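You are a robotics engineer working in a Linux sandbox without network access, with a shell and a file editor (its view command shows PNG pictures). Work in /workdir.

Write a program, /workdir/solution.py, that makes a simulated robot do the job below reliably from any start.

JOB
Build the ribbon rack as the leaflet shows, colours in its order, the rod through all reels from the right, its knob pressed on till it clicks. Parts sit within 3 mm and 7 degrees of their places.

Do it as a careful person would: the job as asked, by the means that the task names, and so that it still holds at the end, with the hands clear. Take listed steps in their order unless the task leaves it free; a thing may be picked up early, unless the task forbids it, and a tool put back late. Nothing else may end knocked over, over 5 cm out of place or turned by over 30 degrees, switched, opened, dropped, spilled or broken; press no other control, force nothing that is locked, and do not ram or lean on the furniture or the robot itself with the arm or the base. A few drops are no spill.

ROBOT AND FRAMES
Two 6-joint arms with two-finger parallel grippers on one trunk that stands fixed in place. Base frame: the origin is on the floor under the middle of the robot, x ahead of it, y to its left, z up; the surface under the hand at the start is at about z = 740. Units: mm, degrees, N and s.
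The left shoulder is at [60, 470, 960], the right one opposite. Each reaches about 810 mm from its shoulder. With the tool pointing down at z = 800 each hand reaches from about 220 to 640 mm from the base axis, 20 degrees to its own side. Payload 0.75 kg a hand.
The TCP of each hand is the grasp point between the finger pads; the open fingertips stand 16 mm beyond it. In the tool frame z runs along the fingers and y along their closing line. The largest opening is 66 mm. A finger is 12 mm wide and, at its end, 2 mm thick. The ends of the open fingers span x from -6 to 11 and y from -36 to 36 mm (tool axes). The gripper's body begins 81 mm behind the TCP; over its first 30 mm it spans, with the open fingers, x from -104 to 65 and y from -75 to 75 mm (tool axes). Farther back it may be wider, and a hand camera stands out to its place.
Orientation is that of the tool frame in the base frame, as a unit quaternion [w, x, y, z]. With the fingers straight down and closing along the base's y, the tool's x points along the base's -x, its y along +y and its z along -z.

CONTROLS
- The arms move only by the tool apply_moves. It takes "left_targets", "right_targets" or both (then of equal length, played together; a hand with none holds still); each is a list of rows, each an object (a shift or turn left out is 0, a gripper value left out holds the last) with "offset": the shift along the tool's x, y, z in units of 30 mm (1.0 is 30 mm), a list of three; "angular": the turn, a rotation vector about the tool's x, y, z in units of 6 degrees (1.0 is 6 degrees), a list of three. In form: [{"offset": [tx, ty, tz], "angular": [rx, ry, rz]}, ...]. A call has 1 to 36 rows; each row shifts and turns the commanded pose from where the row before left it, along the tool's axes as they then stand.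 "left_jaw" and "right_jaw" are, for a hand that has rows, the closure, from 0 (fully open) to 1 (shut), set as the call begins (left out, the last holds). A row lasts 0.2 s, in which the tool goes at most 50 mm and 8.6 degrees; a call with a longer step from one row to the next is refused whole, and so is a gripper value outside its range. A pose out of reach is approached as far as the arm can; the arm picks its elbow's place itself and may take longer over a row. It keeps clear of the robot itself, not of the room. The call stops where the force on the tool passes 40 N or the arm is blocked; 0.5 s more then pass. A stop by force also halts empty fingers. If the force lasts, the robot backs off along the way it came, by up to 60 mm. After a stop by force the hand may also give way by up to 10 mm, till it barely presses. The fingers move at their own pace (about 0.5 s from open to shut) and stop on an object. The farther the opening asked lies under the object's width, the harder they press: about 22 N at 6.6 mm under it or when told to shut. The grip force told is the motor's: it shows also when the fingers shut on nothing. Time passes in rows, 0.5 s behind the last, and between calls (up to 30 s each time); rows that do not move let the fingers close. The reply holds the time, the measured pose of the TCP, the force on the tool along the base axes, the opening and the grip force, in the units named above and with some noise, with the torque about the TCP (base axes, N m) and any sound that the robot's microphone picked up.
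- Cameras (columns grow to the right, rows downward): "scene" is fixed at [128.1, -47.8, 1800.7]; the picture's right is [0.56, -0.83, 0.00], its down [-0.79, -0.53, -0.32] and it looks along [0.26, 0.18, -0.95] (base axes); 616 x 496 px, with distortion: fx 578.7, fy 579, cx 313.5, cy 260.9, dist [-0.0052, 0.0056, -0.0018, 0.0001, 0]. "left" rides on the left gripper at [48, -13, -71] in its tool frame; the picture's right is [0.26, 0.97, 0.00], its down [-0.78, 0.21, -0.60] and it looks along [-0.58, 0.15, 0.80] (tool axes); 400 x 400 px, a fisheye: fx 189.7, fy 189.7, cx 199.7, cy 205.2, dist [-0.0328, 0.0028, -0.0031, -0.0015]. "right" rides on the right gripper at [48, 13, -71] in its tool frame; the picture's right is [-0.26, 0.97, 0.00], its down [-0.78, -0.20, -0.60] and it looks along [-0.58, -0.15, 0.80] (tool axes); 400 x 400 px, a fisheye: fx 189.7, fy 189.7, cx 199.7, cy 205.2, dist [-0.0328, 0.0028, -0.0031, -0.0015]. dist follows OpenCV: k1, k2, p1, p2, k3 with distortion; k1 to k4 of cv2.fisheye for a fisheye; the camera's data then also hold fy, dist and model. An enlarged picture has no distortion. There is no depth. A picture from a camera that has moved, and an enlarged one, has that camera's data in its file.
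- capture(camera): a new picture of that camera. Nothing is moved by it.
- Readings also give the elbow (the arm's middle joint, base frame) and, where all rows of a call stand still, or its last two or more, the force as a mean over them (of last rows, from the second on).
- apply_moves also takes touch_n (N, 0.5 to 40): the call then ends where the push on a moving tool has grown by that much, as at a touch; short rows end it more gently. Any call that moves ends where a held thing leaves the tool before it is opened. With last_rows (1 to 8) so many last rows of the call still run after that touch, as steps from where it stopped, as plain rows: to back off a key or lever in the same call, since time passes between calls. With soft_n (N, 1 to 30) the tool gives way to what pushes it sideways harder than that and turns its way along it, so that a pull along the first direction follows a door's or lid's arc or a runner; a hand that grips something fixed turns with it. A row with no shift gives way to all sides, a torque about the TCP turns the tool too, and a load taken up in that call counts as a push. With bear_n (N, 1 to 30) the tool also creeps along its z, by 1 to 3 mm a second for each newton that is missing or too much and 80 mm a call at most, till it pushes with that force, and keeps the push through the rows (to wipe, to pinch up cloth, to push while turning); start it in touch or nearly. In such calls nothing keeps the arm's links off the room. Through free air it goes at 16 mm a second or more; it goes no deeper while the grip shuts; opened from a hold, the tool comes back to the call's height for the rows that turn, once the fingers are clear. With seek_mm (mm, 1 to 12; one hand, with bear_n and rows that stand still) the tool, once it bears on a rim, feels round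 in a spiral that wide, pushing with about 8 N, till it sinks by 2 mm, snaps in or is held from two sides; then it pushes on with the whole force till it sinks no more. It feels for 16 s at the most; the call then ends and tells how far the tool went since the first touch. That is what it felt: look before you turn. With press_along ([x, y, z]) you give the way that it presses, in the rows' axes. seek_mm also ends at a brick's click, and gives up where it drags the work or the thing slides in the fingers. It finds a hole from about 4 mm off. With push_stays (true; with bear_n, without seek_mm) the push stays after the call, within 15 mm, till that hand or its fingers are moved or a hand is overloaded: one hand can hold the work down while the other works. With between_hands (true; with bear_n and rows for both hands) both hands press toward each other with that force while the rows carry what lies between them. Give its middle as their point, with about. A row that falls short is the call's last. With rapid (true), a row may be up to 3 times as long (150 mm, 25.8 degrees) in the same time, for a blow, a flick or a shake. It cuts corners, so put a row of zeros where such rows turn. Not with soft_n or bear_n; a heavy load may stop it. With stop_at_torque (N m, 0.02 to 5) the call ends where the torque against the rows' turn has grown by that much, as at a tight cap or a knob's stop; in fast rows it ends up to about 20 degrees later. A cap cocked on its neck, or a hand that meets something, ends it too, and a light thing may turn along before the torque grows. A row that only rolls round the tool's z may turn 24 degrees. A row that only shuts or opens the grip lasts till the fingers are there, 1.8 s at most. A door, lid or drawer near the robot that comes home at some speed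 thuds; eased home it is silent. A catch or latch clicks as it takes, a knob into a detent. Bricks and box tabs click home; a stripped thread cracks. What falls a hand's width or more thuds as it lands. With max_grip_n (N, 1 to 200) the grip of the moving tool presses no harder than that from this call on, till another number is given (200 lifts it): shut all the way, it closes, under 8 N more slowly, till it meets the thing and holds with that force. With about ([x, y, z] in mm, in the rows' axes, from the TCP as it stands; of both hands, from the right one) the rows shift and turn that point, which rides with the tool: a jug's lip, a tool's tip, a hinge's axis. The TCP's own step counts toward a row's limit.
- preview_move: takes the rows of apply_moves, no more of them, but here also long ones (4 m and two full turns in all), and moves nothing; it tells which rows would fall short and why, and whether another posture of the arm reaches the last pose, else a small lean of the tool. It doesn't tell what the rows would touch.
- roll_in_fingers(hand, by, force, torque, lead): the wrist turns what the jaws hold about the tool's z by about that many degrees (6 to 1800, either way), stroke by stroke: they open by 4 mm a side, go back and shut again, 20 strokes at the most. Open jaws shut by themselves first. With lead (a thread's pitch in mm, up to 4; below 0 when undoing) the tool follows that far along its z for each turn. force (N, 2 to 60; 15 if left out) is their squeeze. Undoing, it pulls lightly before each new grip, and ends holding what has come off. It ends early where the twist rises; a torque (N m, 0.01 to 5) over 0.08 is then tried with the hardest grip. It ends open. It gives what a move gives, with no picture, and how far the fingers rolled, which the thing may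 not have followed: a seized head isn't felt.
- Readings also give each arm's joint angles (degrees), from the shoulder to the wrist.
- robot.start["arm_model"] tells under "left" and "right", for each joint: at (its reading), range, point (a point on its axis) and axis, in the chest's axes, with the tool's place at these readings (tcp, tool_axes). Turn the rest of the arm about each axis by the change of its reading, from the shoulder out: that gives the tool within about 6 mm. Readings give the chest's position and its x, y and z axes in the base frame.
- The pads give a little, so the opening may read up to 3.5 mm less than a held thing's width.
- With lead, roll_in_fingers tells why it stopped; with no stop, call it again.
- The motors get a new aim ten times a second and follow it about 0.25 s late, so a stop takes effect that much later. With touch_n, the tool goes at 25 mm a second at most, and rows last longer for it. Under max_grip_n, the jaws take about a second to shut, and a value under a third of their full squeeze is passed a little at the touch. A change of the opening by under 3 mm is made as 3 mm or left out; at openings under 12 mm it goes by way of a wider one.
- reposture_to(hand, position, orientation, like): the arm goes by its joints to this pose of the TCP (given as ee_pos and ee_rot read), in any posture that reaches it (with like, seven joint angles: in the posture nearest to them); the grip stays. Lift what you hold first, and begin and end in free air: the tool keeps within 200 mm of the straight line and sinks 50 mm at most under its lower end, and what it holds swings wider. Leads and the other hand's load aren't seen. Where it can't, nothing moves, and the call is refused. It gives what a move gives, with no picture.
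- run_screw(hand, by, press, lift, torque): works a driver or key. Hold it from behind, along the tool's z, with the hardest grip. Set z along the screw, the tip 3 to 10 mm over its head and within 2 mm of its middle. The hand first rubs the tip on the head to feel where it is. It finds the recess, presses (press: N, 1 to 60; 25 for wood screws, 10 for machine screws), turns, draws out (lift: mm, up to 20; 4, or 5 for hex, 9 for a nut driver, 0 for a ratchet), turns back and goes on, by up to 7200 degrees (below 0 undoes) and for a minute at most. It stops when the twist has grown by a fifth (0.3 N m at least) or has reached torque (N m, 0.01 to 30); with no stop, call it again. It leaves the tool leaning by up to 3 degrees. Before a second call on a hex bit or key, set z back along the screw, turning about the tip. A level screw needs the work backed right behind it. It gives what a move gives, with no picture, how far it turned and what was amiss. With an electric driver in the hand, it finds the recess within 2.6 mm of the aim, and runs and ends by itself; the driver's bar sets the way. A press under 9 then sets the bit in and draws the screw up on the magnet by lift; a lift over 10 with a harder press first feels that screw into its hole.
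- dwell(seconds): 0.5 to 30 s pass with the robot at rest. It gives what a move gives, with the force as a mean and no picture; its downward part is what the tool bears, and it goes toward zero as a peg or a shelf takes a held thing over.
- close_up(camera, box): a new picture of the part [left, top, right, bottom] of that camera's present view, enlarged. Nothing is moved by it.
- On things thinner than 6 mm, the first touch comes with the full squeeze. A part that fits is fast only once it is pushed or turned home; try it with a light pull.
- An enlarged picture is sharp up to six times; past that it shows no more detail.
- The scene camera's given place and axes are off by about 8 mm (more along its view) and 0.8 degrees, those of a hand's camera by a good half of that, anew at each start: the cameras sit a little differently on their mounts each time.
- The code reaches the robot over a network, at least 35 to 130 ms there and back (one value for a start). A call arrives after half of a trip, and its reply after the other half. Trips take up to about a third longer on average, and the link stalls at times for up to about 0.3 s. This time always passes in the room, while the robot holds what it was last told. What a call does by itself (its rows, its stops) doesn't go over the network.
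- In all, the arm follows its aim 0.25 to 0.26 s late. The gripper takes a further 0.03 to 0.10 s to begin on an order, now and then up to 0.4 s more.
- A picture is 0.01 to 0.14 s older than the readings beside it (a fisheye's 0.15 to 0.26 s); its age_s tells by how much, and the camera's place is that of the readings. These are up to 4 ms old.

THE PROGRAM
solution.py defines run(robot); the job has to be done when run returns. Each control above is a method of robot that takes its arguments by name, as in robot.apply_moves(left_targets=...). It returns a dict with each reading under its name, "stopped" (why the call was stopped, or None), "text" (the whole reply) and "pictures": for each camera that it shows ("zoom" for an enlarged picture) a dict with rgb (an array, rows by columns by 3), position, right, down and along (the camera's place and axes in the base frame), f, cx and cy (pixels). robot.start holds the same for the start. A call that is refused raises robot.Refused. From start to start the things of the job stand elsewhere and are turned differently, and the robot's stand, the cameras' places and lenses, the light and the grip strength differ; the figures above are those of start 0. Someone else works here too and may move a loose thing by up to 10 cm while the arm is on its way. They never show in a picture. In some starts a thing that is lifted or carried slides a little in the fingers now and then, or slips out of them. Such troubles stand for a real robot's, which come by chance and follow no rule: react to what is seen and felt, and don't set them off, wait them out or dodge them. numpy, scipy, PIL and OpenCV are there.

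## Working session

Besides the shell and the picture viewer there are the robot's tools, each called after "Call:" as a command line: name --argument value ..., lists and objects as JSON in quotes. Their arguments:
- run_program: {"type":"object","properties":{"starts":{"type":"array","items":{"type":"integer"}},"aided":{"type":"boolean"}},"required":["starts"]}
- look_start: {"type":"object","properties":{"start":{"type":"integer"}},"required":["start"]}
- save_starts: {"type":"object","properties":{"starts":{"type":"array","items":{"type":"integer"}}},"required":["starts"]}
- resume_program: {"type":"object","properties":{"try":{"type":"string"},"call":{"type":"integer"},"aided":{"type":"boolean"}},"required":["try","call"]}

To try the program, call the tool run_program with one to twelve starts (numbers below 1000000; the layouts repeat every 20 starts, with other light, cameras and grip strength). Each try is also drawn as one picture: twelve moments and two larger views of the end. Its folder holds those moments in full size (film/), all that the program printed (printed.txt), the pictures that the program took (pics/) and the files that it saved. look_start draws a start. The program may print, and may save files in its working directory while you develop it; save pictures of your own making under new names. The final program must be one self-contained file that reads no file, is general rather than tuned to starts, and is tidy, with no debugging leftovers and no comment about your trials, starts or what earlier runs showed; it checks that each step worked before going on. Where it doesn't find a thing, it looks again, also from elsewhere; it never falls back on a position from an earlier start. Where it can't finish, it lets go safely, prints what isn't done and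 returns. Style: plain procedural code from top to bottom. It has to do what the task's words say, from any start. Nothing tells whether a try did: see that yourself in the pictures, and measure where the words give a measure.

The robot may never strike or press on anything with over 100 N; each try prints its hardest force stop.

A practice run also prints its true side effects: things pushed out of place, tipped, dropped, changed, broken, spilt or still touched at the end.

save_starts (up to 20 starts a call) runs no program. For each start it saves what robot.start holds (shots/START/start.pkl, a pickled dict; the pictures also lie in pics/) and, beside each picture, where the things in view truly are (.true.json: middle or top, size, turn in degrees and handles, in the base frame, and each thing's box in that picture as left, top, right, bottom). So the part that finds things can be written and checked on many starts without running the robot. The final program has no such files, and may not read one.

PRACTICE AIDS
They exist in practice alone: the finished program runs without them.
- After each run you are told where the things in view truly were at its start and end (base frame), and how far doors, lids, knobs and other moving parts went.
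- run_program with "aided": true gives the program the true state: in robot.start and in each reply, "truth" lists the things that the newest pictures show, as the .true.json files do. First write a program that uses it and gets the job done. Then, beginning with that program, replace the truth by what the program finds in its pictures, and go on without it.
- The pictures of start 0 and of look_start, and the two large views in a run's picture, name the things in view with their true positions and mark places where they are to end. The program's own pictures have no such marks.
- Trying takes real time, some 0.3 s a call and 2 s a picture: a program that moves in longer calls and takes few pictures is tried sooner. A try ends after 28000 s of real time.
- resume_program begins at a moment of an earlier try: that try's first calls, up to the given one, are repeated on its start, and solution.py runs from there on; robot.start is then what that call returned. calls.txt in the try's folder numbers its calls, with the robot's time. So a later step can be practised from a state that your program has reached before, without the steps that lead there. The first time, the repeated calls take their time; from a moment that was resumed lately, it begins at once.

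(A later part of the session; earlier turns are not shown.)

```bash
cd /workdir/dev/src; cat room.py move.py grip.py
```

```text
# ---------------------------------------------------------------- keeping clear of things

def hull_of(corners):
    """A convex body: its planes, points along its edges, its middle and its radius."""
    hull = ConvexHull(corners)
    skin = [corners[hull.vertices]]
    for face, others in enumerate(hull.neighbors):
        for other in others:
            if other > face and hull.equations[face, :3] @ hull.equations[other, :3] < 0.9999:
                a, b = corners[np.intersect1d(hull.simplices[face], hull.simplices[other])]
                skin.append(np.linspace(a, b, int(np.linalg.norm(b - a) / 3.5) + 2)[1:-1])
    centre = (corners.min(axis=0) + corners.max(axis=0)) / 2
    return {"planes": np.unique(hull.equations.round(5), axis=0), "skin": np.vstack(skin), "centre": centre,
            "radius": np.linalg.norm(corners - centre, axis=1).max()}


BODIES = {kind: hull_of(shape["corners"]) for kind, shape in SHAPES.items()}
BODIES["base"] = hull_of(box_corners((-100, 100), (-58, 58), (0, BASE_TOP)))
FINGERS = [hull_of(corners) for corners in np.split(finger_shape(0)["corners"], 4)]
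WRIST = [hull_of(box_corners(*sides)) for sides in (
    ((-28, 28), (-76, 76), (-108, -76)), ((28, 66), (-27, 27), (-92, -61)),
    ((-106, -28), (-25, 25), (-142, -81)), ((-38, 38), (-38, 38), (-225, -108)))]


def body_of(name):
    return BODIES[name.split()[0]]


def gripper(T, width):
    """The bodies of a gripper, each with its pose."""
    return [(b, T @ shift(y=np.sign(b["centre"][1]) * width / 2)) for b in FINGERS] + [(b, T) for b in WRIST]


def held(w, hand):
    return next((name for name in w["things"] if w["parent"][name] == hand), None)


def load_of(w, hand, T, width=None):
    """The bodies that move with a hand."""
    name = held(w, hand)
    bodies = gripper(T, opening(w, hand) if width is None else width)
    return bodies + [(body_of(name), T @ w["value"][name])] if name else bodies


def standing(w, but=()):
    """The bodies of the things that no hand holds."""
    return [(body_of(name), where(w, name)) for name in w["things"] if name not in but and w["parent"][name] not in SIDE]


def other_hand(hand):
    return "right" if hand == "left" else "left"


def in_the_way(w, hand, but=()):
    other = other_hand(hand)
    return standing(w, but) + load_of(w, other, where(w, other))


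def gap(movers, others, enough=30.0):
    """About the least distance between two sets of bodies; below 0 where they overlap."""
    if not others:
        return enough
    centres = np.array([apply(T, body["centre"]) for body, T in others])
    radii = np.array([body["radius"] for body, _ in others])
    for a, A in movers:
        apart = np.linalg.norm(centres - apply(A, a["centre"]), axis=1) - radii - a["radius"]
        for k in np.flatnonzero(apart < enough):
            b, B = others[k]
            T = inv(B) @ A
            depths = apply(T, a["skin"]) @ b["planes"][:, :3].T + b["planes"][:, 3]
            if depths.min(axis=0).max() < enough:
                back = apply(inv(T), b["skin"]) @ a["planes"][:, :3].T + a["planes"][:, 3]
                enough = min(enough, depths.max(axis=1).min(), back.max(axis=1).min())
    return enough


def over_table(movers):
    return min((body["skin"] @ T[2, :3]).min() + T[2, 3] for body, T in movers) - TABLE


# ---------------------------------------------------------------- moving
# The joints sag under their load and stick until the command leads them by their friction, so
# each command carries that lead.

class Trouble(Exception):
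    """A step did not go as planned."""


def lead_of(hand, q):
    """The lead (radians) that each joint needs against its load, and against its friction."""
    T, points, axes = chain(hand, q)
    weights = [(2, (points[1] + points[2]) / 2, 7.8), (4, (points[2] + points[3]) / 2, 7.8),
               (6, points[3] + 80 * T[:3, 2], 6.9)]
    load = sum(np.sum(np.cross(at - points, -EZ * newtons) * axes, axis=1) * (np.arange(6) < last)
               for last, at, newtons in weights) / 1000
    sag = -load * [0, 0.162, 0.14, 0.8, 0.45, 0]
    friction = np.array([0.06, 0.1, 0.1, 0.16, 0.16, 0.16]) + np.abs(load) * [0, 0.095, 0.11, 0, 0, 0]
    return np.radians(sag), np.radians(friction)


def reading_for(w, hand, T):
    """The joint readings at which the tool truly has the pose T."""
    return joints_for(hand, T @ inv(w["value"][hand]))[0] - w["value"][hand + " joints"]


def room_at(hand, T):
    """How many mm of reach are left at a tool pose; below 0 where it is out of reach."""
    q, left = joints_for(hand, T)
    inside = np.degrees(np.minimum(q - JOINT_RANGE[:, 0], JOINT_RANGE[:, 1] - q)) - [6, 4, 8, 8, 6, 12]
    return min(left - 3, 3 * inside[[0, 1, 3, 4, 5]].min(), 3 * (np.degrees(q[4]) - 15), 3 * (168 - np.degrees(q[2])))


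def rows_through(w, hand, aims):
    rows = []
    for T in aims:
        d = six(inv(w["aim"][hand]) @ T)
        n = int(max(np.linalg.norm(d[:3]) / 48, np.degrees(np.linalg.norm(d[3:])) / 8.3)) + 1
        start = w["aim"][hand]
        for k in range(1, n + 1):
            step = six(inv(w["aim"][hand]) @ start @ small(d * k / n))
            rows.append({"offset": (step[:3] / 30).tolist(), "angular": (np.degrees(step[3:]) / 6).tolist()})
            w["aim"][hand] = w["aim"][hand] @ small(step)
    return rows


def anchor(w, hand):
    """Commands the pose that the hand has, so that the commanded pose is known again."""
    q = w["joints"][hand] + lead_of(hand, w["joints"][hand])[0]
    T = chain(hand, q)[0]
    take_reply(w, w["robot"].reposture_to(hand=hand, position=T[:3, 3].tolist(), orientation=to_quat(T[:3, :3]),
                                          like=w["reply"][hand + "_joint angles"]))
    w["aim"][hand] = T


def command(w, joints, **options):
    """Plays lists of commanded joint angles, one list for each hand that moves."""
    rows = {hand: rows_through(w, hand, [chain(hand, q)[0] for q in qs]) for hand, qs in joints.items()}
    count = max(len(r) for r in rows.values())
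    for first in range(0, count, 36):
        targets = {hand + "_targets": (r + [{"offset": [0, 0, 0]}] * count)[first:min(first + 36, count)]
                   for hand, r in rows.items()}
        take_reply(w, w["robot"].apply_moves(**targets, **options))
        why = w["reply"]["stopped"]
        if why:
            for hand in joints:
                anchor(w, hand)
            raise Trouble(why)


def commanded(w, hand):
    return joints_for(hand, w["aim"][hand])[0]


def led(w, hand, path):
    """Commands that take the joints along a path of readings."""
    last, result = w["joints"][hand], []
    sag, friction = lead_of(hand, last)
    strain = np.clip((commanded(w, hand) - last - sag) / friction, -1, 1)
    for q in path:
        sag, friction = lead_of(hand, q)
        strain = np.clip(strain + (q - last) / np.radians(0.06), -1, 1)
        result.append(q + sag + strain * friction)
        last = q
    return result


def glide(hand, start, goal, stride):
    """Tool poses from one to another. In a wide swing the wrist goes straight and its joints turn evenly."""
    qa, qb = joints_for(hand, start)[0], joints_for(hand, goal)[0]
    twist = rotvec(start[:3, :3].T @ goal[:3, :3])
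    swing = max(np.abs(qb - qa)[3:].max(), np.linalg.norm(twist))
    n = int(max(np.linalg.norm(goal[:3, 3] - start[:3, 3]) / stride, np.degrees(swing) / 7.5)) + 1
    poses = []
    for s in np.arange(1, n + 1) / n:
        T = pose(start[:3, 3] + s * (goal[:3, 3] - start[:3, 3]), start[:3, :3] @ rot(s * twist))
        if swing > 0.8:
            T[:3, :3] = chain(hand, qa + s * (qb - qa))[0][:3, :3]
            T[:2, 3] += HAND * (T[:2, 2] - start[:2, 2] - s * (goal[:2, 2] - start[:2, 2]))
        poses.append(T)
    return poses


def track(hand, start, goals, stride):
    """Tool poses, one a row, through the goals, with a pause at each."""
    poses = []
    for goal in goals:
        poses += glide(hand, poses[-1] if poses else start, goal, stride) + [goal]
    return poses


def jaw_option(hand, width):
    return {} if width is None else {hand + "_jaw": float(np.clip(1 - width / 66, 0, 1))}


def follow(w, hand, poses, width=None):
    if min(room_at(hand, T) for T in poses) < min(-2, room_at(hand, where(w, hand))):
        raise Trouble("a place is out of the %s hand's reach" % hand)
    command(w, {hand: led(w, hand, [reading_for(w, hand, T) for T in poses])}, **jaw_option(hand, width))


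def move(w, hand, goals, speed=60.0, width=None):
    follow(w, hand, track(hand, where(w, hand), goals, 0.2 * speed), width)


def set_jaw(w, hand, width):
    command(w, {hand: [commanded(w, hand)] * 4}, **jaw_option(hand, width))


def raised(T, mm):
    return shift(z=mm) @ T


def drawn_in(hand, T):
    """The pose, moved level towards the shoulder as far as its reach asks for."""
    inward = unit((SHOULDER[hand] - T[:3, 3] + HAND * T[:3, 2]) * [1, 1, 0])
    while -150 < joints_for(hand, T)[1] < 8:
        T = pose(2 * inward) @ T
    return T


def travel(w, hand, goal, width=None, margin=16.0):
    """Goes to a pose in free air, no higher than the things on the way ask for."""
    start, others = where(w, hand), in_the_way(w, hand)
    wide = max(opening(w, hand), width or 0)

    def free(T):
        bodies = load_of(w, hand, T, wide)
        return min(gap(bodies, others, margin), over_table(bodies))

    limits, best = (free(start) - 1.5, free(goal) - 1.5), (-np.inf, None)
    for rise in (0, 12, 25, 40, 55, 70, 90, 115, 145):
        level = max(start[2, 3], goal[2, 3]) + rise
        vias = [drawn_in(hand, raised(T, level - T[2, 3])) for T in (start, goal)]
        poses = track(hand, start, [T for T, end in zip(vias, (start, goal)) if level > end[2, 3] + 1] + [goal], 30)
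        worst = min(room_at(hand, T) for T in poses) - min(0, room_at(hand, start))
        for a, b in zip([start] + poses, poses):
            for T in glide(hand, a, b, 10):
                need = min(limit + 0.5 * np.linalg.norm(T[:2, 3] - end[:2, 3]) for limit, end in zip(limits, (start, goal)))
                worst = min(worst, free(T) - min(need, margin - 1))
            if worst < best[0]:
                break
        if worst > best[0]:
            best = (worst, poses)
        if worst >= 0:
            break
    if best[0] < -8:
        raise Trouble("the %s hand has no free way" % hand)
    follow(w, hand, best[1], width)


def miss(w, hand, goal, point):
    """How far a point of the tool is from where it is at the goal (mm), and the turn left (radians)."""
    here = where(w, hand)
    return apply(goal, point) - apply(here, point), rotvec(goal[:3, :3] @ here[:3, :3].T)


def settle(w, hand, goal, frame, limits, point=PINCH, degrees=1.2, tries=8):
    """Works a point of the tool to within limits (mm along a frame's axes) of its goal, in small steps
    of as few joints as will do. The wrist, which moves in jumps, is left alone while it can be."""
    scale = frame[:3, :3].T / np.array(limits, float)[:, None]
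    for left in range(tries, -1, -1):
        off, twist = miss(w, hand, goal, point)
        turned = np.degrees(np.linalg.norm(twist)) > degrees
        if np.abs(scale @ off).max() < 1 and not turned:
            return True
        if not left:
            return False
        q = w["joints"][hand]
        T, points, axes = chain(hand, q)
        levers = np.cross(axes, apply(T, point) - points)
        step = np.zeros(6)
        if turned:
            step = reading_for(w, hand, goal) - q
            step[np.abs(step) < np.radians([0.04, 0.1, 0.1, 0.25, 0.25, 0.25])] = 0
        else:
            for group in ([0], [2], [0, 2], [1], [0, 1], [1, 2], [0, 1, 2]):
                A = scale @ levers[group].T
                amounts = np.linalg.solve(A.T @ A + 2e3 * np.eye(len(group)), A.T @ scale @ off)
                if np.abs(scale @ off - A @ amounts).max() < 0.7 or len(group) == 3:
                    step[group] = amounts
                    break
        sag, friction = lead_of(hand, q)
        aim, way = commanded(w, hand), np.sign(step)
        strain = np.maximum(way * (aim - q - sag), 0.7 * friction)
        command(w, {hand: [np.where(way != 0, q + sag + way * strain + 0.75 * step, aim)] * 2})


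# ---------------------------------------------------------------- gripping

THICKNESS = {"base": 42.0, "end": 9.0, "divider": 4.0, "reel": 55.0, "rod": 24.0, "knob": 24.0, "bar": 12.0}
GRIP_SLIP = spread_of([0.8, 0.2, 0.8], [0.6, 2.5, 0.6])


def kind_of(name):
    return name.split()[0]


def tool_turn(yaw, tilt):
    """The tool pointing down and then tipped towards yaw; the camera is on the side it is tipped away from."""
    return turn(EZ, yaw) @ turn(EY, 180 - tilt)


def grip_at(point, yaw, tilt):
    return shift(*point) @ tool_turn(yaw, tilt) @ shift(*-PINCH)


def look(w, hand, points, names, margin=0.08):
    """Takes a picture of some points and tells which of the things named it shows."""
    view = snap(w, hand, points, margin)
    return [observe(w, hand, [view], name) for name in names]


def park(w, hand):
    travel(w, hand, shift(215, 530 * SIDE[hand], 1060) @ tool_turn(20 * SIDE[hand], 0))


def viewpoints(w, hand, point, distance=125):
    """Free tool poses from which a hand's camera sees a point, those nearest the hand's posture first."""
    others = in_the_way(w, hand)
    poses = [shift(*point) @ tool_turn(yaw, tilt) @ shift(-15, 0, -distance)
             for yaw in range(-180, 180, 30) for tilt in (-20, 0, 20, 40)]
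    poses = [T for T in poses if room_at(hand, T) > 8 and gap(load_of(w, hand, T, 66), others) >= 30]
    return sorted(poses, key=lambda T: np.abs(joints_for(hand, T)[0] - [0, 0, 0, 0, 1.2, 0])[3:].sum())


def calibrate(w, hand, name):
    """Learns a hand's errors from its own fingers and from a thing seen in several postures."""
    if not look(w, hand, apply(where(w, hand), box_corners((0, 10), (-36, 36), (-15, 16))), [hand])[0]:
        raise Trouble("the %s camera does not show the fingers" % hand)
    poses, used = viewpoints(w, hand, where(w, name)[:3, 3] + 15 * EZ), []
    for _ in range(4):
        wrists = [joints_for(hand, T)[0][3:] * [1.5, 2, 0.7] for T in poses]
        k = int(np.argmax([min((np.linalg.norm(q - u) for u in used), default=0) for q in wrists]))
        travel(w, hand, poses[k], 66, margin=30)
        used.append(wrists[k])
        if not look(w, hand, corners_of(w, name), [name], 0.12)[0]:
            raise Lost(name)


class Lost(Trouble):
    """A thing is not where it was thought to be."""


def firm(w, hand, name):
    thick = THICKNESS[kind_of(name)]
    return max(1.0, thick - 6) < opening(w, hand) < thick + 4


def slip_of(w, name):
    """How a thing may shift between the fingers, in the thing's own frame."""
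    A = seen_from(shift(*-PINCH) @ w["value"][name])
    return A @ GRIP_SLIP @ A.T


def see_held(w, camera, view, name):
    """Finds how a thing now sits in the fingers."""
    for size in (0.5, 8):
        loosen(w, name, size * slip_of(w, name))
        if observe(w, camera, [view], name):
            return True
    return False


def check_grip(w, hand):
    name = held(w, hand)
    if not firm(w, hand, name):
        hang(w, name, None, where(w, name), spread_of(40, 45))
        raise Lost(name)


def grasp(w, hand, name, grip, clear, limits=(1.5, 1.5, 1.5), hover=45):
    """Closes a hand on a thing. The grip is the tool's pose in the thing's frame."""
    width = min(66, THICKNESS[kind_of(name)] + 2 * clear)
    names = [w["parent"][name], name] if w["parent"][name] else [name]
    for height in (hover, 0):
        goal = raised(where(w, name) @ grip, height)
        if height:
            travel(w, hand, goal, width)
        else:
            move(w, hand, [raised(goal, hover - 12), goal])
        if not look(w, hand, corners_of(w, name), names, 0.2)[-1]:
            move(w, hand, [raised(where(w, hand), hover - height)])
            raise Lost(name)
    settle(w, hand, where(w, name) @ grip, where(w, hand), limits)
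    set_jaw(w, hand, 0)
    if not firm(w, hand, name):
        set_jaw(w, hand, width)
        move(w, hand, [raised(where(w, hand), hover)])
        raise Lost(name)
    hang(w, name, hand, between(w, hand, name), spread_of(0.5, 0.5))


def release(w, hand, clear, parent=None):
    name = held(w, hand)
    hang(w, name, parent, between(w, parent, name), spread_of(1.5, 1.5))
    set_jaw(w, hand, min(66, THICKNESS[kind_of(name)] + 2 * clear))


def jostle(w, name, mm=1.0, degrees=0.6):
    """Allows for a thing having slid on the table."""
    loosen(w, name, upright_spread(where(w, name), mm, 0.02, 0.01, degrees))


def carrying(w, hand, T):
    """The tool pose at which the thing in a hand has the pose T."""
    return T @ inv(w["value"][held(w, hand)])


def best_grip(w, hand, name, grips, goals, clear, but=()):
    """Of grips in order of preference, the one with most room at the thing and at poses it is to take."""
    width = min(66, THICKNESS[kind_of(name)] + 2 * clear)
    others = standing(w, (name,) + tuple(but))
    scores = []
    for k, grip in enumerate(grips):
        poses = [T @ grip for T in [where(w, name)] + goals]
        room = min(room_at(hand, T) for T in poses + [raised(poses[0], 45)])
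        if room > 0:
            bodies = [body for T in poses for body in gripper(T, width)]
            scores.append((min(room / 2, 8) + 3 * min(gap(bodies, others, 5), over_table(bodies) + 3) - 0.05 * k, k))
    return (grips[max(scores)[1]], max(scores)[0]) if scores else (None, -np.inf)
```

```bash
cd /workdir/dev/src; cat site.py truth.py debug.py x4.py; cat ../build.sh ../lib.py ../t_site.py ../layouts.py ../mont.py
```

```text
# ---------------------------------------------------------------- a place to build in

RACK_WORK = {
    "left": [grip_at((80, 0, 120), 90, 33), grip_at((-80, 0, 120), 90, 33), grip_at((-110, ROD_Y, 80), 180, -50)] + [
        shift(x, ROD_Y, 122) @ turn(EX, 15) @ grip_at((0, 0, 0), 0, tilt) for x, tilt in ((62, 15), (0, 10), (-62, 0))],
    "right": [grip_at((95, ROD_Y, 80), 180, 25), grip_at((300, ROD_Y, 80), 180, 25), grip_at((0, NOTCH_Y, 120), 180, 20)]}


def flat_pose(x, y, yaw, z=0.0):
    return shift(x, y, TABLE + z) @ turn(EZ, yaw)


def on_table(w, points):
    """How far points lie inside the patch of table that the things covered at first."""
    return -(points[..., :2] @ w["patch"][:, :2].T + w["patch"][:, 2]).max(axis=-1)


def choose_site(w):
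    """A pose for the base where both hands can work on it, and the small things that lie there."""
    now = where(w, "base")
    grid = np.array([(now[0, 3], now[1, 3], yaw_of(now))] + [
        (x, y, yaw) for x in range(290, 500, 10) for y in range(-140, 150, 10) for yaw in range(-135, -65, 5)])
    c, s = np.cos(np.radians(grid[:, 2:])), np.sin(np.radians(grid[:, 2:]))

    def placed(points):
        points = np.asarray(points, float)
        return np.stack([grid[:, :1] + c * points[:, 0] - s * points[:, 1],
                         grid[:, 1:2] + s * points[:, 0] + c * points[:, 1], TABLE + points[:, 2] + 0 * c], axis=2)

    def distance(name, xs, ys):
        points = apply(where(w, name), body_of(name)["skin"][::3])
        dx, dy = points[:, 0] - grid[:, :1], points[:, 1] - grid[:, 1:2]
        x, y = c * dx + s * dy, c * dy - s * dx
        return np.maximum(np.maximum(xs[0] - x, x - xs[1]), np.maximum(ys[0] - y, y - ys[1])).min(axis=1)

    room = np.min([ARM_REACH - np.linalg.norm(placed([apply(T, -HAND * EZ) for T in poses]) - SHOULDER[hand], axis=2).max(axis=1)
                   for hand, poses in RACK_WORK.items()], axis=0)
    free = np.min([distance(name, (-100, 100), (-58, 58)) for name in ("stand", "cradle", "rest", "rod")], axis=0)
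    loose = {name: distance(name, (-100, 100), (-58, 58)) < 20 for name in ("knob", "bar")}
    inside = on_table(w, placed(level_frame((-85, 85), (-43, 43), 0))).min(axis=1)
    score = np.minimum(room, 28) + np.minimum(free, 30) - 10 * loose["knob"] - 14 * loose["bar"] + np.minimum(inside, 0)
    score -= 3 * np.maximum(12 - room, 0) + 5 * np.maximum(14 - free, 0) + 0.01 * np.linalg.norm(grid[:, :2] - now[:2, 3], axis=1)
    score[0] += 10 + 10 * loose["knob"][0] + 14 * loose["bar"][0]
    for k in np.argsort(-score):
        site = flat_pose(*grid[k])
        if all(room_at(hand, site @ T) > 0 for hand, poses in RACK_WORK.items() for T in poses):
            return site, [name for name in loose if k and loose[name][k]]
    raise Trouble("there is no place for the base")


def remaining(T, site):
    return np.linalg.norm(T[:2, 3] - site[:2, 3]) + abs(wrap(yaw_of(T) - yaw_of(site)))


def base_way(w, hand, grip, site, lift):
    """The poses through which a grip takes the base as near to its site as it can."""
    now, others = where(w, "base"), standing(w, ("base",))
    start, end = np.array([*now[:2, 3], yaw_of(now)]), np.array([*site[:2, 3], yaw_of(site)])
    end[2] = start[2] + wrap(end[2] - start[2])
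    spins = (0, -360 * np.sign(end[2] - start[2])) if abs(end[2] - start[2]) > 120 else (0,)
    ways = [[end]] + [[end * [1, 1, 0] + (dx, dy, start[2]), end + (dx, dy, spin), end + (0, 0, spin)]
                      for dy in (0, -40, -80, -120) for dx in (0, -30, 30) for spin in spins]
    near = min(8, gap([(BODIES["base"], raised(now, lift))], others) - 2)
    best = [raised(now, lift)]
    for way in ways if lift > 10 else [way[:1] for way in ways[1:]]:
        stops, poses = [start] + way, []
        for a, b in zip(stops, stops[1:]):
            n = int(max(np.linalg.norm(b[:2] - a[:2]) / 12, abs(b[2] - a[2]) / 5)) + 1
            poses += [flat_pose(*(a + (b - a) * k / n), lift) for k in range(1, n + 1)]
        for k, T in enumerate(poses):
            if room_at(hand, T @ grip) < 4 or gap([(BODIES["base"], T)] + gripper(T @ grip, 42), others, 9) < near:
                break
            if remaining(T, site) < remaining(best[-1], site) and gap([(BODIES["base"], raised(T, -lift))], others, 9) > 8:
                best = poses[:k + 1]
        if remaining(best[-1], site) < 1:
            break
    return best


def plan_base_move(w, site):
    """The hand, the grip across a pair of ribs, and the way. Only a grip in the middle can lift the base."""
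    now, others, plans = where(w, "base"), standing(w, ("base",)), []
    for x in (0, 31, -31, 62, -62):
        for tilt in (10, 20, 0, -10, 30, -20, 38, -30):
            for hand in SIDE:
                for yaw in (0, 180):
                    height = BASE_TOP + 5.2 * abs(np.sin(np.radians(tilt)))
                    grip = shift(x, ROD_Y, height) @ tool_turn(yaw, tilt) @ shift(-PINCH[0], 0, -16)
                    if min(room_at(hand, raised(now @ grip, z)) for z in (0, 45)) > 8 and gap(gripper(now @ grip, 58), others) > 10:
                        poses = base_way(w, hand, grip, site, 3 if x else 38)
                        if remaining(poses[-1], site) < 1:
                            return hand, grip, poses
                        plans.append((remaining(poses[-1], site) + 0.5 * len(plans), hand, grip, poses))
        if plans and min(plans)[0] < remaining(now, site) - 40:
            break
    if not plans or remaining(min(plans)[3][-1], site) > remaining(now, site) - 5:
        raise Trouble("no hand can bring the base within reach")
    return min(plans)[1:]


def move_base(w, site):
    hand, grip, poses = plan_base_move(w, site)
    ready(w, hand)
    hand, grip, poses = plan_base_move(w, site)
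    ready(w, hand)
    grasp(w, hand, "base", raised(grip, -0.5), 8, (3, 2, 1))
    lift = poses[0][2, 3] - TABLE
    grip = inv(w["value"]["base"])
    move(w, hand, [raised(where(w, hand), lift)], 30)
    check_grip(w, hand)
    follow(w, hand, [T @ grip for T in poses])
    check_grip(w, hand)
    move(w, hand, [raised(poses[-1], -lift - 2) @ grip], 30)
    release(w, hand, 8)
    T = where(w, "base")
    T = flat_pose(*T[:2, 3], yaw_of(T))
    hang(w, "base", None, T, upright_spread(T, 4, 0.3, 0.1, 3))
    move(w, hand, [drawn_in(hand, raised(where(w, hand), 70))], 100, 66)
    if not look(w, hand, corners_of(w, "base"), ["base"], 0.12)[0]:
        raise Lost("base")


def ready(w, hand):
    """Gets the other hand out of the way, and learns this hand's errors if that is not yet done."""
    other = other_hand(hand)
    if where(w, other)[1, 3] * SIDE[other] < 450 and not held(w, other):
        park(w, other)
    if hand not in w["calibrated"]:
        calibrate(w, hand, next(name for name in ("base", "stand", "rest") if len(viewpoints(w, hand, where(w, name)[:3, 3])) > 5))
        w["calibrated"].append(hand)


SMALL_GRIPS = {"knob": [turn(EY, -90) @ grip_at((0, 0, 1), yaw, tilt) for tilt in (15, 30) for yaw in range(-180, 180, 30)],
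               "bar": [grip_at((0, 0, 2.5), yaw, tilt) for tilt in (10, 20, 0, 30, -10) for yaw in (0, 180)]}


def set_aside(w, name, site):
    """Puts the knob or the bar down on a free spot where it is handy later on."""
    now, later = where(w, name), "left" if name == "knob" else "right"
    others = standing(w, (name,)) + [(BODIES["base"], site)]
    spots = []
    for x in range(230, 540, 20):
        for y in range(-340, 440, 20):
            for spin in (0,) if name == "knob" else (0, 30, -30, 60, -60, 90):
                T = shift(x - now[0, 3], y - now[1, 3]) @ pose(now[:3, 3]) @ turn(EZ, spin) @ pose(R=now[:3, :3])
                reach = ARM_REACH - np.linalg.norm(T[:3, 3] + HAND * EZ - SHOULDER[later])
                if on_table(w, T[:3, 3]) > 10 and 20 < reach < 330:
                    spots.append((gap([(body_of(name), T)], others, 55) - 0.04 * np.linalg.norm(T[:3, 3] - now[:3, 3]), len(spots), T))
    for _, _, T in sorted(spots, reverse=True)[:30]:
        for hand in (later, other_hand(later)):
            grip, score = best_grip(w, hand, name, SMALL_GRIPS[name], [T], 10)
            if score > 15:
                ready(w, hand)
                grasp(w, hand, name, grip, 10)
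                move(w, hand, [raised(where(w, hand), 30)])
                travel(w, hand, raised(carrying(w, hand, T), 25))
                check_grip(w, hand)
                move(w, hand, [raised(carrying(w, hand, T), -1.5)], 30)
                release(w, hand, 10)
                hang(w, name, None, T, upright_spread(T, 3, 0.3, 0.1, 2))
                move(w, hand, [raised(where(w, hand), 45)])
                if not look(w, hand, corners_of(w, name), [name], 0.15)[0]:
                    raise Lost(name)
                return
    raise Trouble("there is no free spot for the " + name)


def lay_base(w):
    """Brings the base to where both hands reach it, with its front towards the robot."""
    for _ in range(8):
        site, in_way = choose_site(w)
        if np.allclose(site[:2, 3], where(w, "base")[:2, 3]):
            return
        if in_way:
            set_aside(w, in_way[0], site)
        else:
            move_base(w, site)
    raise Trouble("the base did not get to its place")


# ======== DEV ONLY: start from the truth
def init_truth(w,things,rest=None):
    tr={}
    for t in things: tr.setdefault(t['name'],[]).append(t)
    def put(name,T): hang(w,name,None,T,upright_spread(T,2,.2,.1,1))
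    t=tr['ribbon rack base'][0]; put('base',flat_pose(*t['centre'][:2],t['yaw']))
    ends=sorted(tr['rack end'],key=lambda t:-t['centre'][1])
    S=flat_pose(*np.mean([t['centre'][:2] for t in ends],0),ends[0]['yaw']); put('stand',S)
    for n,x in zip(['end 0','divider 0','divider 1','divider 2','divider 3','end 1'],range(-100,101,40)):
        hang(w,n,'stand',shift(x,0,6),spread_of([.3,.7,.1],[.1,.4,.3]))
    R={c:np.array(tr[c+' satin reel'][0]['centre'],float) for c in BAY_X}
    order=sorted(R,key=lambda c:-R[c][1]); d=R[order[-1]]-R[order[0]]
    put('cradle',flat_pose(*R[order[2]][:2],np.degrees(np.arctan2(d[1],d[0]))))
    for k,c in enumerate(order): hang(w,'reel '+c,'cradle',shift(54*k-108,0,38),spread_of([1,.4,.3],[.01,.5,1]))
    t=tr['rod knob'][0]; put('knob',shift(*t['centre'])@turn(EY,90))
    t=tr['reel rod'][0]; T=shift(*t['centre'])@turn(EZ,t['yaw']-90)@shift(83); put('rod',T)
    put('rest',T@shift(-70,-30,-20))
    t=tr['guide bar'][0]; put('bar',shift(*t['centre'])@turn(EZ,t['yaw']))
    w['patch']=ConvexHull(np.vstack([corners_of(w,n)[:,:2] for n in w['things']])).equations


# ======== DEV ONLY
import pickle, time as _time
from PIL import Image as _Image
np.set_printoptions(precision=2,suppress=True,linewidth=200)
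_LOG=open('log.txt','w'); _N=[0]; _CALLS=[]; _SHOT={}
def dbg(*a):
    print('[%d]'%_N[0],*a,file=_LOG,flush=True)
class _Wrap:
    def __init__(s,r): s._r=r; s.start=r.start; s.Refused=r.Refused
    def __getattr__(s,n):
        def f(**k):
            try: r=getattr(s._r,n)(**k)
            except s.Refused as e:
                dbg('REFUSED',n,e); _CALLS.append((n,k,str(e))); raise
            _N[0]+=1
            _CALLS.append((n,k,{a:({c:{x:y for x,y in p.items() if x!='rgb'} for c,p in b.items()} if a=='pictures' else b) for a,b in r.items()}))
            if r.get('stopped'): dbg('STOPPED',r['stopped'])
            extra=[l for l in r['text'].split('\n') if not l.startswith(('time','left','right','chest','stopped')) and 'of its own' not in l and l!='taken']
            if extra: dbg('TEXT',extra)
            return r
        return f
def _draw(w,camera,view,name,fit):
    key=id(view)
    if key not in _SHOT:
        _SHOT.clear() if len(_SHOT)>6 else None
        _SHOT[key]=(view,'ov_%04d_%s_%d.jpg'%(_N[0],camera[0],len(_SHOT)),cv2.resize(view['rgb'],None,fx=1.5,fy=1.5,interpolation=cv2.INTER_CUBIC),[])
    _,fn,im,names=_SHOT[key]
    shape=finger_shape(opening(w,name)) if name in SIDE else shape_of(name)
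    col=[(0,255,0),(0,255,255),(255,255,0),(255,0,255)][len(names)%4]; names.append(name)
    pts=visible_edges(view,shape,fit['pose'],screens(w,camera,name))[0]
    for u in project(view,apply(fit['pose'],pts)) if len(pts) else []:
        cv2.circle(im,(int(((u[0]+.5)*1.5-.5)*16),int(((u[1]+.5)*1.5-.5)*16)),11,col,-1,cv2.LINE_AA,4)
    cv2.putText(im,'%d %s %.2f'%(_N[0],name,fit['match']),(4,14*len(names)),0,.45,col,1,cv2.LINE_AA)
    _Image.fromarray(im).save(fn,quality=88)
_match=match
def match(w,camera,views,name,*a,**k):
    t=_time.time()
    fit=_match(w,camera,views,name,*a,**k)
    if fit is None: dbg('  match',camera,name,None)
    else:
        dbg('  match',camera,name,'n',fit['count'],'m %.2f odd %.1f'%(fit['match'],fit['odd']),'chg',fit['change']*[1,1,1,57.3,57.3,57.3],'sd',np.sqrt(np.diag(np.linalg.inv(np.linalg.inv(fit['spread'])+fit['info'])))*[1,1,1,57.3,57.3,57.3],'%.1fs'%(_time.time()-t))
        for v in views: _draw(w,camera,v,name,fit)
    return fit
_settle=settle
def settle(w,hand,goal,point=PINCH,*a,**k):
    n=_N[0]; o0=miss(w,hand,goal,point)
    ok=_settle(w,hand,goal,point,*a,**k); o=miss(w,hand,goal,point)
    dbg('  settle',hand,ok,_N[0]-n,'from',o0[0],np.degrees(o0[1]),'to',o[0],np.degrees(o[1]))
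    return ok
_move=move
def move(w,hand,goals,*a,**k):
    _move(w,hand,goals,*a,**k); o=miss(w,hand,goals[-1],PINCH)
    dbg('  move',hand,'at',where(w,hand)[:3,3].round(1),'miss',o[0],np.degrees(o[1]),'F',w['reply'][hand+'_force'],'w',opening(w,hand))
_run=run
def run(robot):
    r=_Wrap(robot)
    try: _run(r)
    finally: pickle.dump(dict(start=robot.start,calls=_CALLS),open('calls.pkl','wb'))


def tool_turn(yaw, tilt):
    return turn(EZ, yaw) @ turn(EY, 180 - tilt)


def grip_pose(T, point, yaw, tilt):
    return T @ shift(*point) @ tool_turn(yaw, tilt) @ shift(*-PINCH)


def raised(T, mm):
    return shift(z=mm) @ T


def init_truth(w):
    tr={}
    for t in w['robot'].start['truth']: tr.setdefault(t['name'],[]).append(t)
    def put(name,T): hang(w,name,None,T,upright_spread(T,2,.2,.1,1))
    t=tr['ribbon rack base'][0]; put('base',shift(*t['centre'][:2],TABLE)@turn(EZ,t['yaw']))
    ends=sorted(tr['rack end'],key=lambda t:-t['centre'][1])
    S=shift(*np.mean([t['centre'][:2] for t in ends],0),TABLE)@turn(EZ,ends[0]['yaw']); put('stand',S)
    for n,x in zip(['end 0','divider 0','divider 1','divider 2','divider 3','end 1'],range(-100,101,40)):
        hang(w,n,'stand',shift(x,0,6),spread_of([.3,.7,.1],[.1,.4,.3]))
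    for c in BAY_X:
        t=tr[c+' satin reel'][0]; T=shift(*t['centre'])@turn(EZ,t['yaw']+180); put('reel '+c,T)
    t=tr['rod knob'][0]; put('knob',shift(*t['centre'])@turn(EY,90))
    t=tr['reel rod'][0]; put('rod',shift(*t['centre'])@turn(EZ,t['yaw']-90)@shift(83))
    t=tr['guide bar'][0]; put('bar',shift(*t['centre'])@turn(EZ,t['yaw']))


def show_cal(w,h):
    dbg('cal',h,np.degrees(w['value'][h+' joints']),w['value'][h+' camera'][:3,3],'slack',six(w['value'][h])*[1,1,1,57.3,57.3,57.3])


def run(robot):
    w=new_world(robot); init_truth(w); h='left'
    anchor(w,'right',shift(250,-450,1000)@tool_turn(0,0))
    anchor(w,h,shift(330,350,960)@tool_turn(0,0))
    v=snap(w,h,apply(where(w,h),box_corners((0,10),(-36,36),(-15,16))))
    observe(w,h,[v],h); show_cal(w,h)
    for yaw,tilt,dz in ((0,20,100),(-50,10,80),(-80,20,60)):
        move(w,h,[grip_pose(pose(where(w,'base')[:3,3]),(-40,40,24+dz),yaw,tilt)])
        v=snap(w,h,corners_of(w,'base'),.1); observe(w,h,[v],'base'); show_cal(w,h)
    for name,x,y,half in (('end 0',-80,0,4.5),('divider 0',-46.5,10,2),('divider 1',-15.5,10,2)):
        gz=66 if half>3 else 62
        G=lambda:grip_pose(where(w,name),(0,0,gz),90,20)
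        move(w,h,[shift(z=930-where(w,h)[2,3])@where(w,h),raised(G(),110),raised(G(),45)],width=2*half+16)
        v=snap(w,h,corners_of(w,name),.25); observe(w,h,[v],'stand'); observe(w,h,[v],name); show_cal(w,h)
        move(w,h,[G()],60); settle(w,h,G(),across=1.0)
        v=snap(w,h,corners_of(w,name),.15); observe(w,h,[v],'stand'); observe(w,h,[v],name); observe(w,h,[v],h)
        set_jaw(w,h,0); dbg('grip',opening(w,h),w['reply'][h+'_grip_force'])
        hang(w,name,h,between(w,h,name),spread_of([1,1,1],[2,2,1]))
        move(w,h,[raised(where(w,h),25)],40); move(w,h,[raised(where(w,h),70)],100)
        v=snap(w,h,corners_of(w,name),.1); observe(w,h,[v],name); dbg('inhand',six(inv(inv(grip_pose(np.eye(4),(0,0,gz),90,20)))@w['value'][name])*[1,1,1,57.3,57.3,57.3])
        A=lambda z:where(w,'base')@shift(x,y,z)@inv(w['value'][name])
        move(w,h,[A(100),A(40)])
        for z in (27,26):
            loosen(w,name,spread_of(.3,.5))
            v=snap(w,h,apply(where(w,'base'),box_corners((x-40,x+40),(-58,40),(0,60))),.05); observe(w,h,[v],'base'); observe(w,h,[v],name); show_cal(w,h)
            if z==27: move(w,h,[A(z)],30)
            settle(w,h,A(z),w['value'][name][:3,3])
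            dbg('in base',six(between(w,'base',name))*[1,1,1,57.3,57.3,57.3])
        for z in (21,15,10,7,5):
            move(w,h,[A(z)],25); dbg('in base',six(between(w,'base',name))*[1,1,1,57.3,57.3,57.3])
            if between(w,'base',name)[2,3]>z+5: break
        loosen(w,name,spread_of(1,1))
        v=snap(w,h,apply(where(w,'base'),box_corners((x-40,x+40),(-58,40),(0,60))),.05); observe(w,h,[v],'base'); observe(w,h,[v],name)
        dbg('in base',six(between(w,'base',name))*[1,1,1,57.3,57.3,57.3])
        set_jaw(w,h,2*half+12); hang(w,name,'base',shift(x,y,8),spread_of([.3,.5,2],[.5,1,.3]))
        move(w,h,[raised(where(w,h),40)],60)
        v=snap(w,h,corners_of(w,'base'),.05); observe(w,h,[v],'base'); observe(w,h,[v],name); dbg('left at',six(between(w,'base',name))*[1,1,1,57.3,57.3,57.3])
#!/bin/bash
cd /workdir/dev/src; F=""; for n in "$@"; do F="$F $n.py"; done
cat $F > /workdir/solution.py; python3 -m py_compile /workdir/solution.py; rm -rf /workdir/__pycache__
import pickle,sys,numpy as np
np.set_printoptions(precision=2,suppress=True,linewidth=200)
def lib(*mods):
    g={}
    for m in mods: exec(compile(open('/workdir/dev/src/%s.py'%m).read(),m+'.py','exec'),g)
    return g
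from lib import *
from layouts import things
import time
g=lib('geo','shape','parts','fit','belief','room','move','grip','site','truth'); globals().update(g)
class R: pass
W=np.full((4*300,5*400,3),255,np.uint8); S=.36
for n in range(20):
    r=R(); r.start=pickle.load(open(f'/workdir/shots/{n}/start.pkl','rb')); w=new_world(r); init_truth(w,things(n))
    im=np.full((300,400,3),255,np.uint8); P=lambda p:(int(200-p[1]*S),int(300-p[0]*S))
    def draw(name,T,col):
        pts=apply(T,body_of(name)['skin'])[:,:2]; pts=pts[ConvexHull(pts).vertices]; cv2.polylines(im,[np.array([P(p) for p in pts])],True,col,1,cv2.LINE_AA)
    for nm in w['things']: draw(nm,where(w,nm),(90,90,90))
    t=time.time(); site,way=choose_site(w); t1=time.time()-t
    draw('base',site,(200,0,200))
    msg=''
    for nm in way: w['things'].remove(nm)
    for it in range(3):
        if np.allclose(site[:2,3],where(w,'base')[:2,3]): break
        try: h,grip,poses=plan_base_move(w,site)
        except Trouble as e: msg+=str(e); break
        msg+=' | %s x%.0f tilt %.0f n%d'%(h,apply(grip,PINCH)[0],np.degrees(np.arccos(-grip[2,2])),len(poses))
        for T in poses: cv2.circle(im,P(T[:3,3]),1,(255,0,0),-1)
        w['value']['base']=raised(poses[-1],TABLE-poses[-1][2,3])
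    print(n,site[:2,3],round(yaw_of(site)),way,'room',[round(min(room_at(h,site@T) for T in ps)) for h,ps in RACK_WORK.items()],'%.1f %.1fs'%(t1,time.time()-t),msg)
    cv2.putText(im,str(n),(5,20),0,0.6,(0,0,0));cv2.rectangle(im,(0,0),(399,299),(0,0,0))
    W[n//5*300:n//5*300+300,n%5*400:n%5*400+400]=im
cv2.imwrite('/workdir/dev/v.png',W)
import json,numpy as np,cv2
def things(n):
    T={}
    for c in ['scene','left','right']:
        for t in json.load(open(f'/workdir/shots/{n}/pics/000_{c}.true.json'))['things']:
            T.setdefault((t['name'],tuple(t['centre'])),t)
    return list(T.values())
if __name__=='__main__':
    S=0.33
    W=np.full((4*250,5*400,3),255,np.uint8)
    names=set()
    for n in range(20):
        im=np.full((250,400,3),255,np.uint8)
        P=lambda x,y:(int(200-y*S),int(250-x*S))
        for s in (470,-470): cv2.circle(im,P(60,s),int(595*S),(200,200,200),1)
        for t in things(n):
            names.add((t['name'],tuple(t['size'])))
            a=np.radians(t['yaw']);sx,sy,sz=t['size']
            if 'reel' in t['name'] and 'satin' in t['name']: sx,sy=24,58
            if t['name']=='reel rod': sx,sy=10,202
            u=np.array([np.cos(a),np.sin(a)]);v=np.array([-u[1],u[0]])
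            c=np.array(t['centre'][:2])
            pts=np.array([P(*(c+i*u*sx/2+j*v*sy/2)) for i,j in[(-1,-1),(1,-1),(1,1),(-1,1)]])
            col={'ribbon rack base':(180,100,255),'reel rod':(0,160,220),'guide bar':(0,0,120),'rod knob':(0,0,0)}.get(t['name'],(50,120,50))
            cv2.polylines(im,[pts],True,col,1,cv2.LINE_AA)
            if t['name']=='ribbon rack base': cv2.circle(im,P(*(c-v*45)),3,col,-1)
        cv2.putText(im,str(n),(5,20),0,0.6,(0,0,0));cv2.rectangle(im,(0,0),(399,249),(0,0,0))
        W[n//5*250:n//5*250+250,n%5*400:n%5*400+400]=im
    cv2.imwrite('/workdir/dev/v.png',W);print(names)
import sys
from PIL import Image
def mont(files,cols,out='/workdir/dev/v.png',scale=1.0):
    ims=[Image.open(f).convert('RGB') if isinstance(f,str) else Image.fromarray(f) for f in files]
    ims=[i.resize((int(i.width*scale),int(i.height*scale)),Image.LANCZOS) if scale!=1 else i for i in ims]
    w=max(i.width for i in ims);h=max(i.height for i in ims)
    rows=(len(ims)+cols-1)//cols
    W=Image.new('RGB',(w*cols,h*rows))
    for k,i in enumerate(ims): W.paste(i,((k%cols)*w,(k//cols)*h))
    W.save(out)
if __name__=='__main__':
    mont(sys.argv[3:],int(sys.argv[1]),scale=float(sys.argv[2]))
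```

View /workdir/start0/pics/000_scene.png

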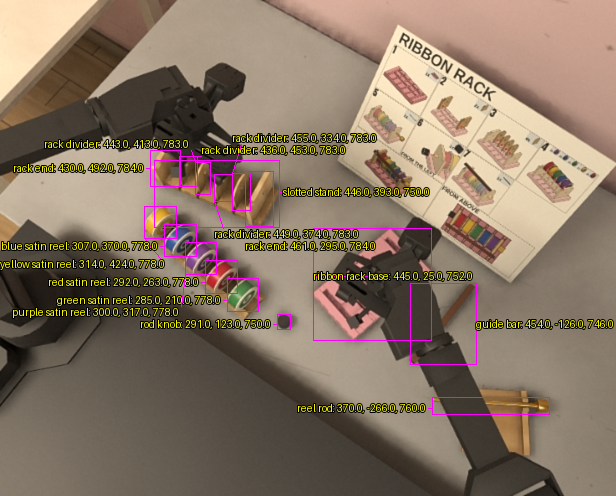

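```bash
cd /workdir/dev; python3 mont.py 4 0.8 $(for n in 0 1 2 3 4 5 6 7 8 9 10 11; do echo ../shots/$n/pics/000_scene.png; done); python3 t_site.py >/tmp/site.txt 2>&1; cat /tmp/site.txt; cp v.png v2.png; python3 mont.py 4 0.8 $(for n in 0 1 2 3 4 5 6 7 8 9 10 11; do echo ../shots/$n/pics/000_scene.png; done)
```

```text
0 [440.  20.] -110 [] room [36, 32] 0.4 0.7s  | left x1 tilt 10 n20 | left x-1 tilt 10 n3
1 [330. -20.] -130 [] room [31, 1] 0.3 0.3s  | left x1 tilt 10 n13
2 [390. -10.] -110 [] room [39, 26] 0.3 1.3s  | left x-0 tilt 0 n38
3 [460.  20.] -115 [] room [23, 21] 0.3 0.4s  | left x-2 tilt 20 n21
4 [470.  30.] -105 [] room [23, 24] 0.2 0.2s  | right x2 tilt 20 n5
5 [440.   0.] -120 [] room [12, 3] 0.2 1.8s  | right x0 tilt 0 n33 | right x1 tilt 10 n2
6 [380.  60.] -75 [] room [31, 45] 0.4 1.9s  | right x-0 tilt 0 n47 | left x-1 tilt 10 n3
7 [330. -50.] -135 ['knob'] room [13, 10] 0.2 1.6s  | right x0 tilt 0 n30
8 [460.  20.] -115 [] room [23, 21] 0.4 0.4s  | left x-2 tilt 20 n8
9 [400. -20.] -115 [] room [29, 15] 0.2 0.5s  | right x1 tilt 10 n25
10 [460.  30.] -100 [] room [26, 30] 0.2 0.2s  | right x2 tilt 30 n7
11 [290. -80.] -135 ['knob', 'bar'] room [24, 3] 0.2 0.3s  | right x1 tilt 10 n21
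12 [460.  20.] -115 [] room [23, 21] 0.3 0.3s  | left x-2 tilt 20 n10
13 [380.  90.] -100 [] room [48, 25] 0.2 0.3s  | left x-1 tilt 10 n21
14 [330. -60.] -130 ['knob'] room [27, 0] 0.4 0.4s  | right x1 tilt 10 n6
15 [460.  30.] -115 [] room [26, 20] 0.2 0.2s  | left x-1 tilt 10 n9
16 [360.   0.] -95 [] room [28, 57] 0.2 0.3s  | right x1 tilt 10 n13
17 [420.  40.] -105 [] room [52, 40] 0.3 0.3s  | left x-3 tilt 38 n8
18 [480.  20.] -115 ['knob'] room [7, 24] 0.2 0.5s  | left x-34 tilt 30 n5 | left x-3 tilt 38 n11
19 [410. -10.] -115 [] room [32, 14] 0.2 0.2s  | right x1 tilt 10 n6
```

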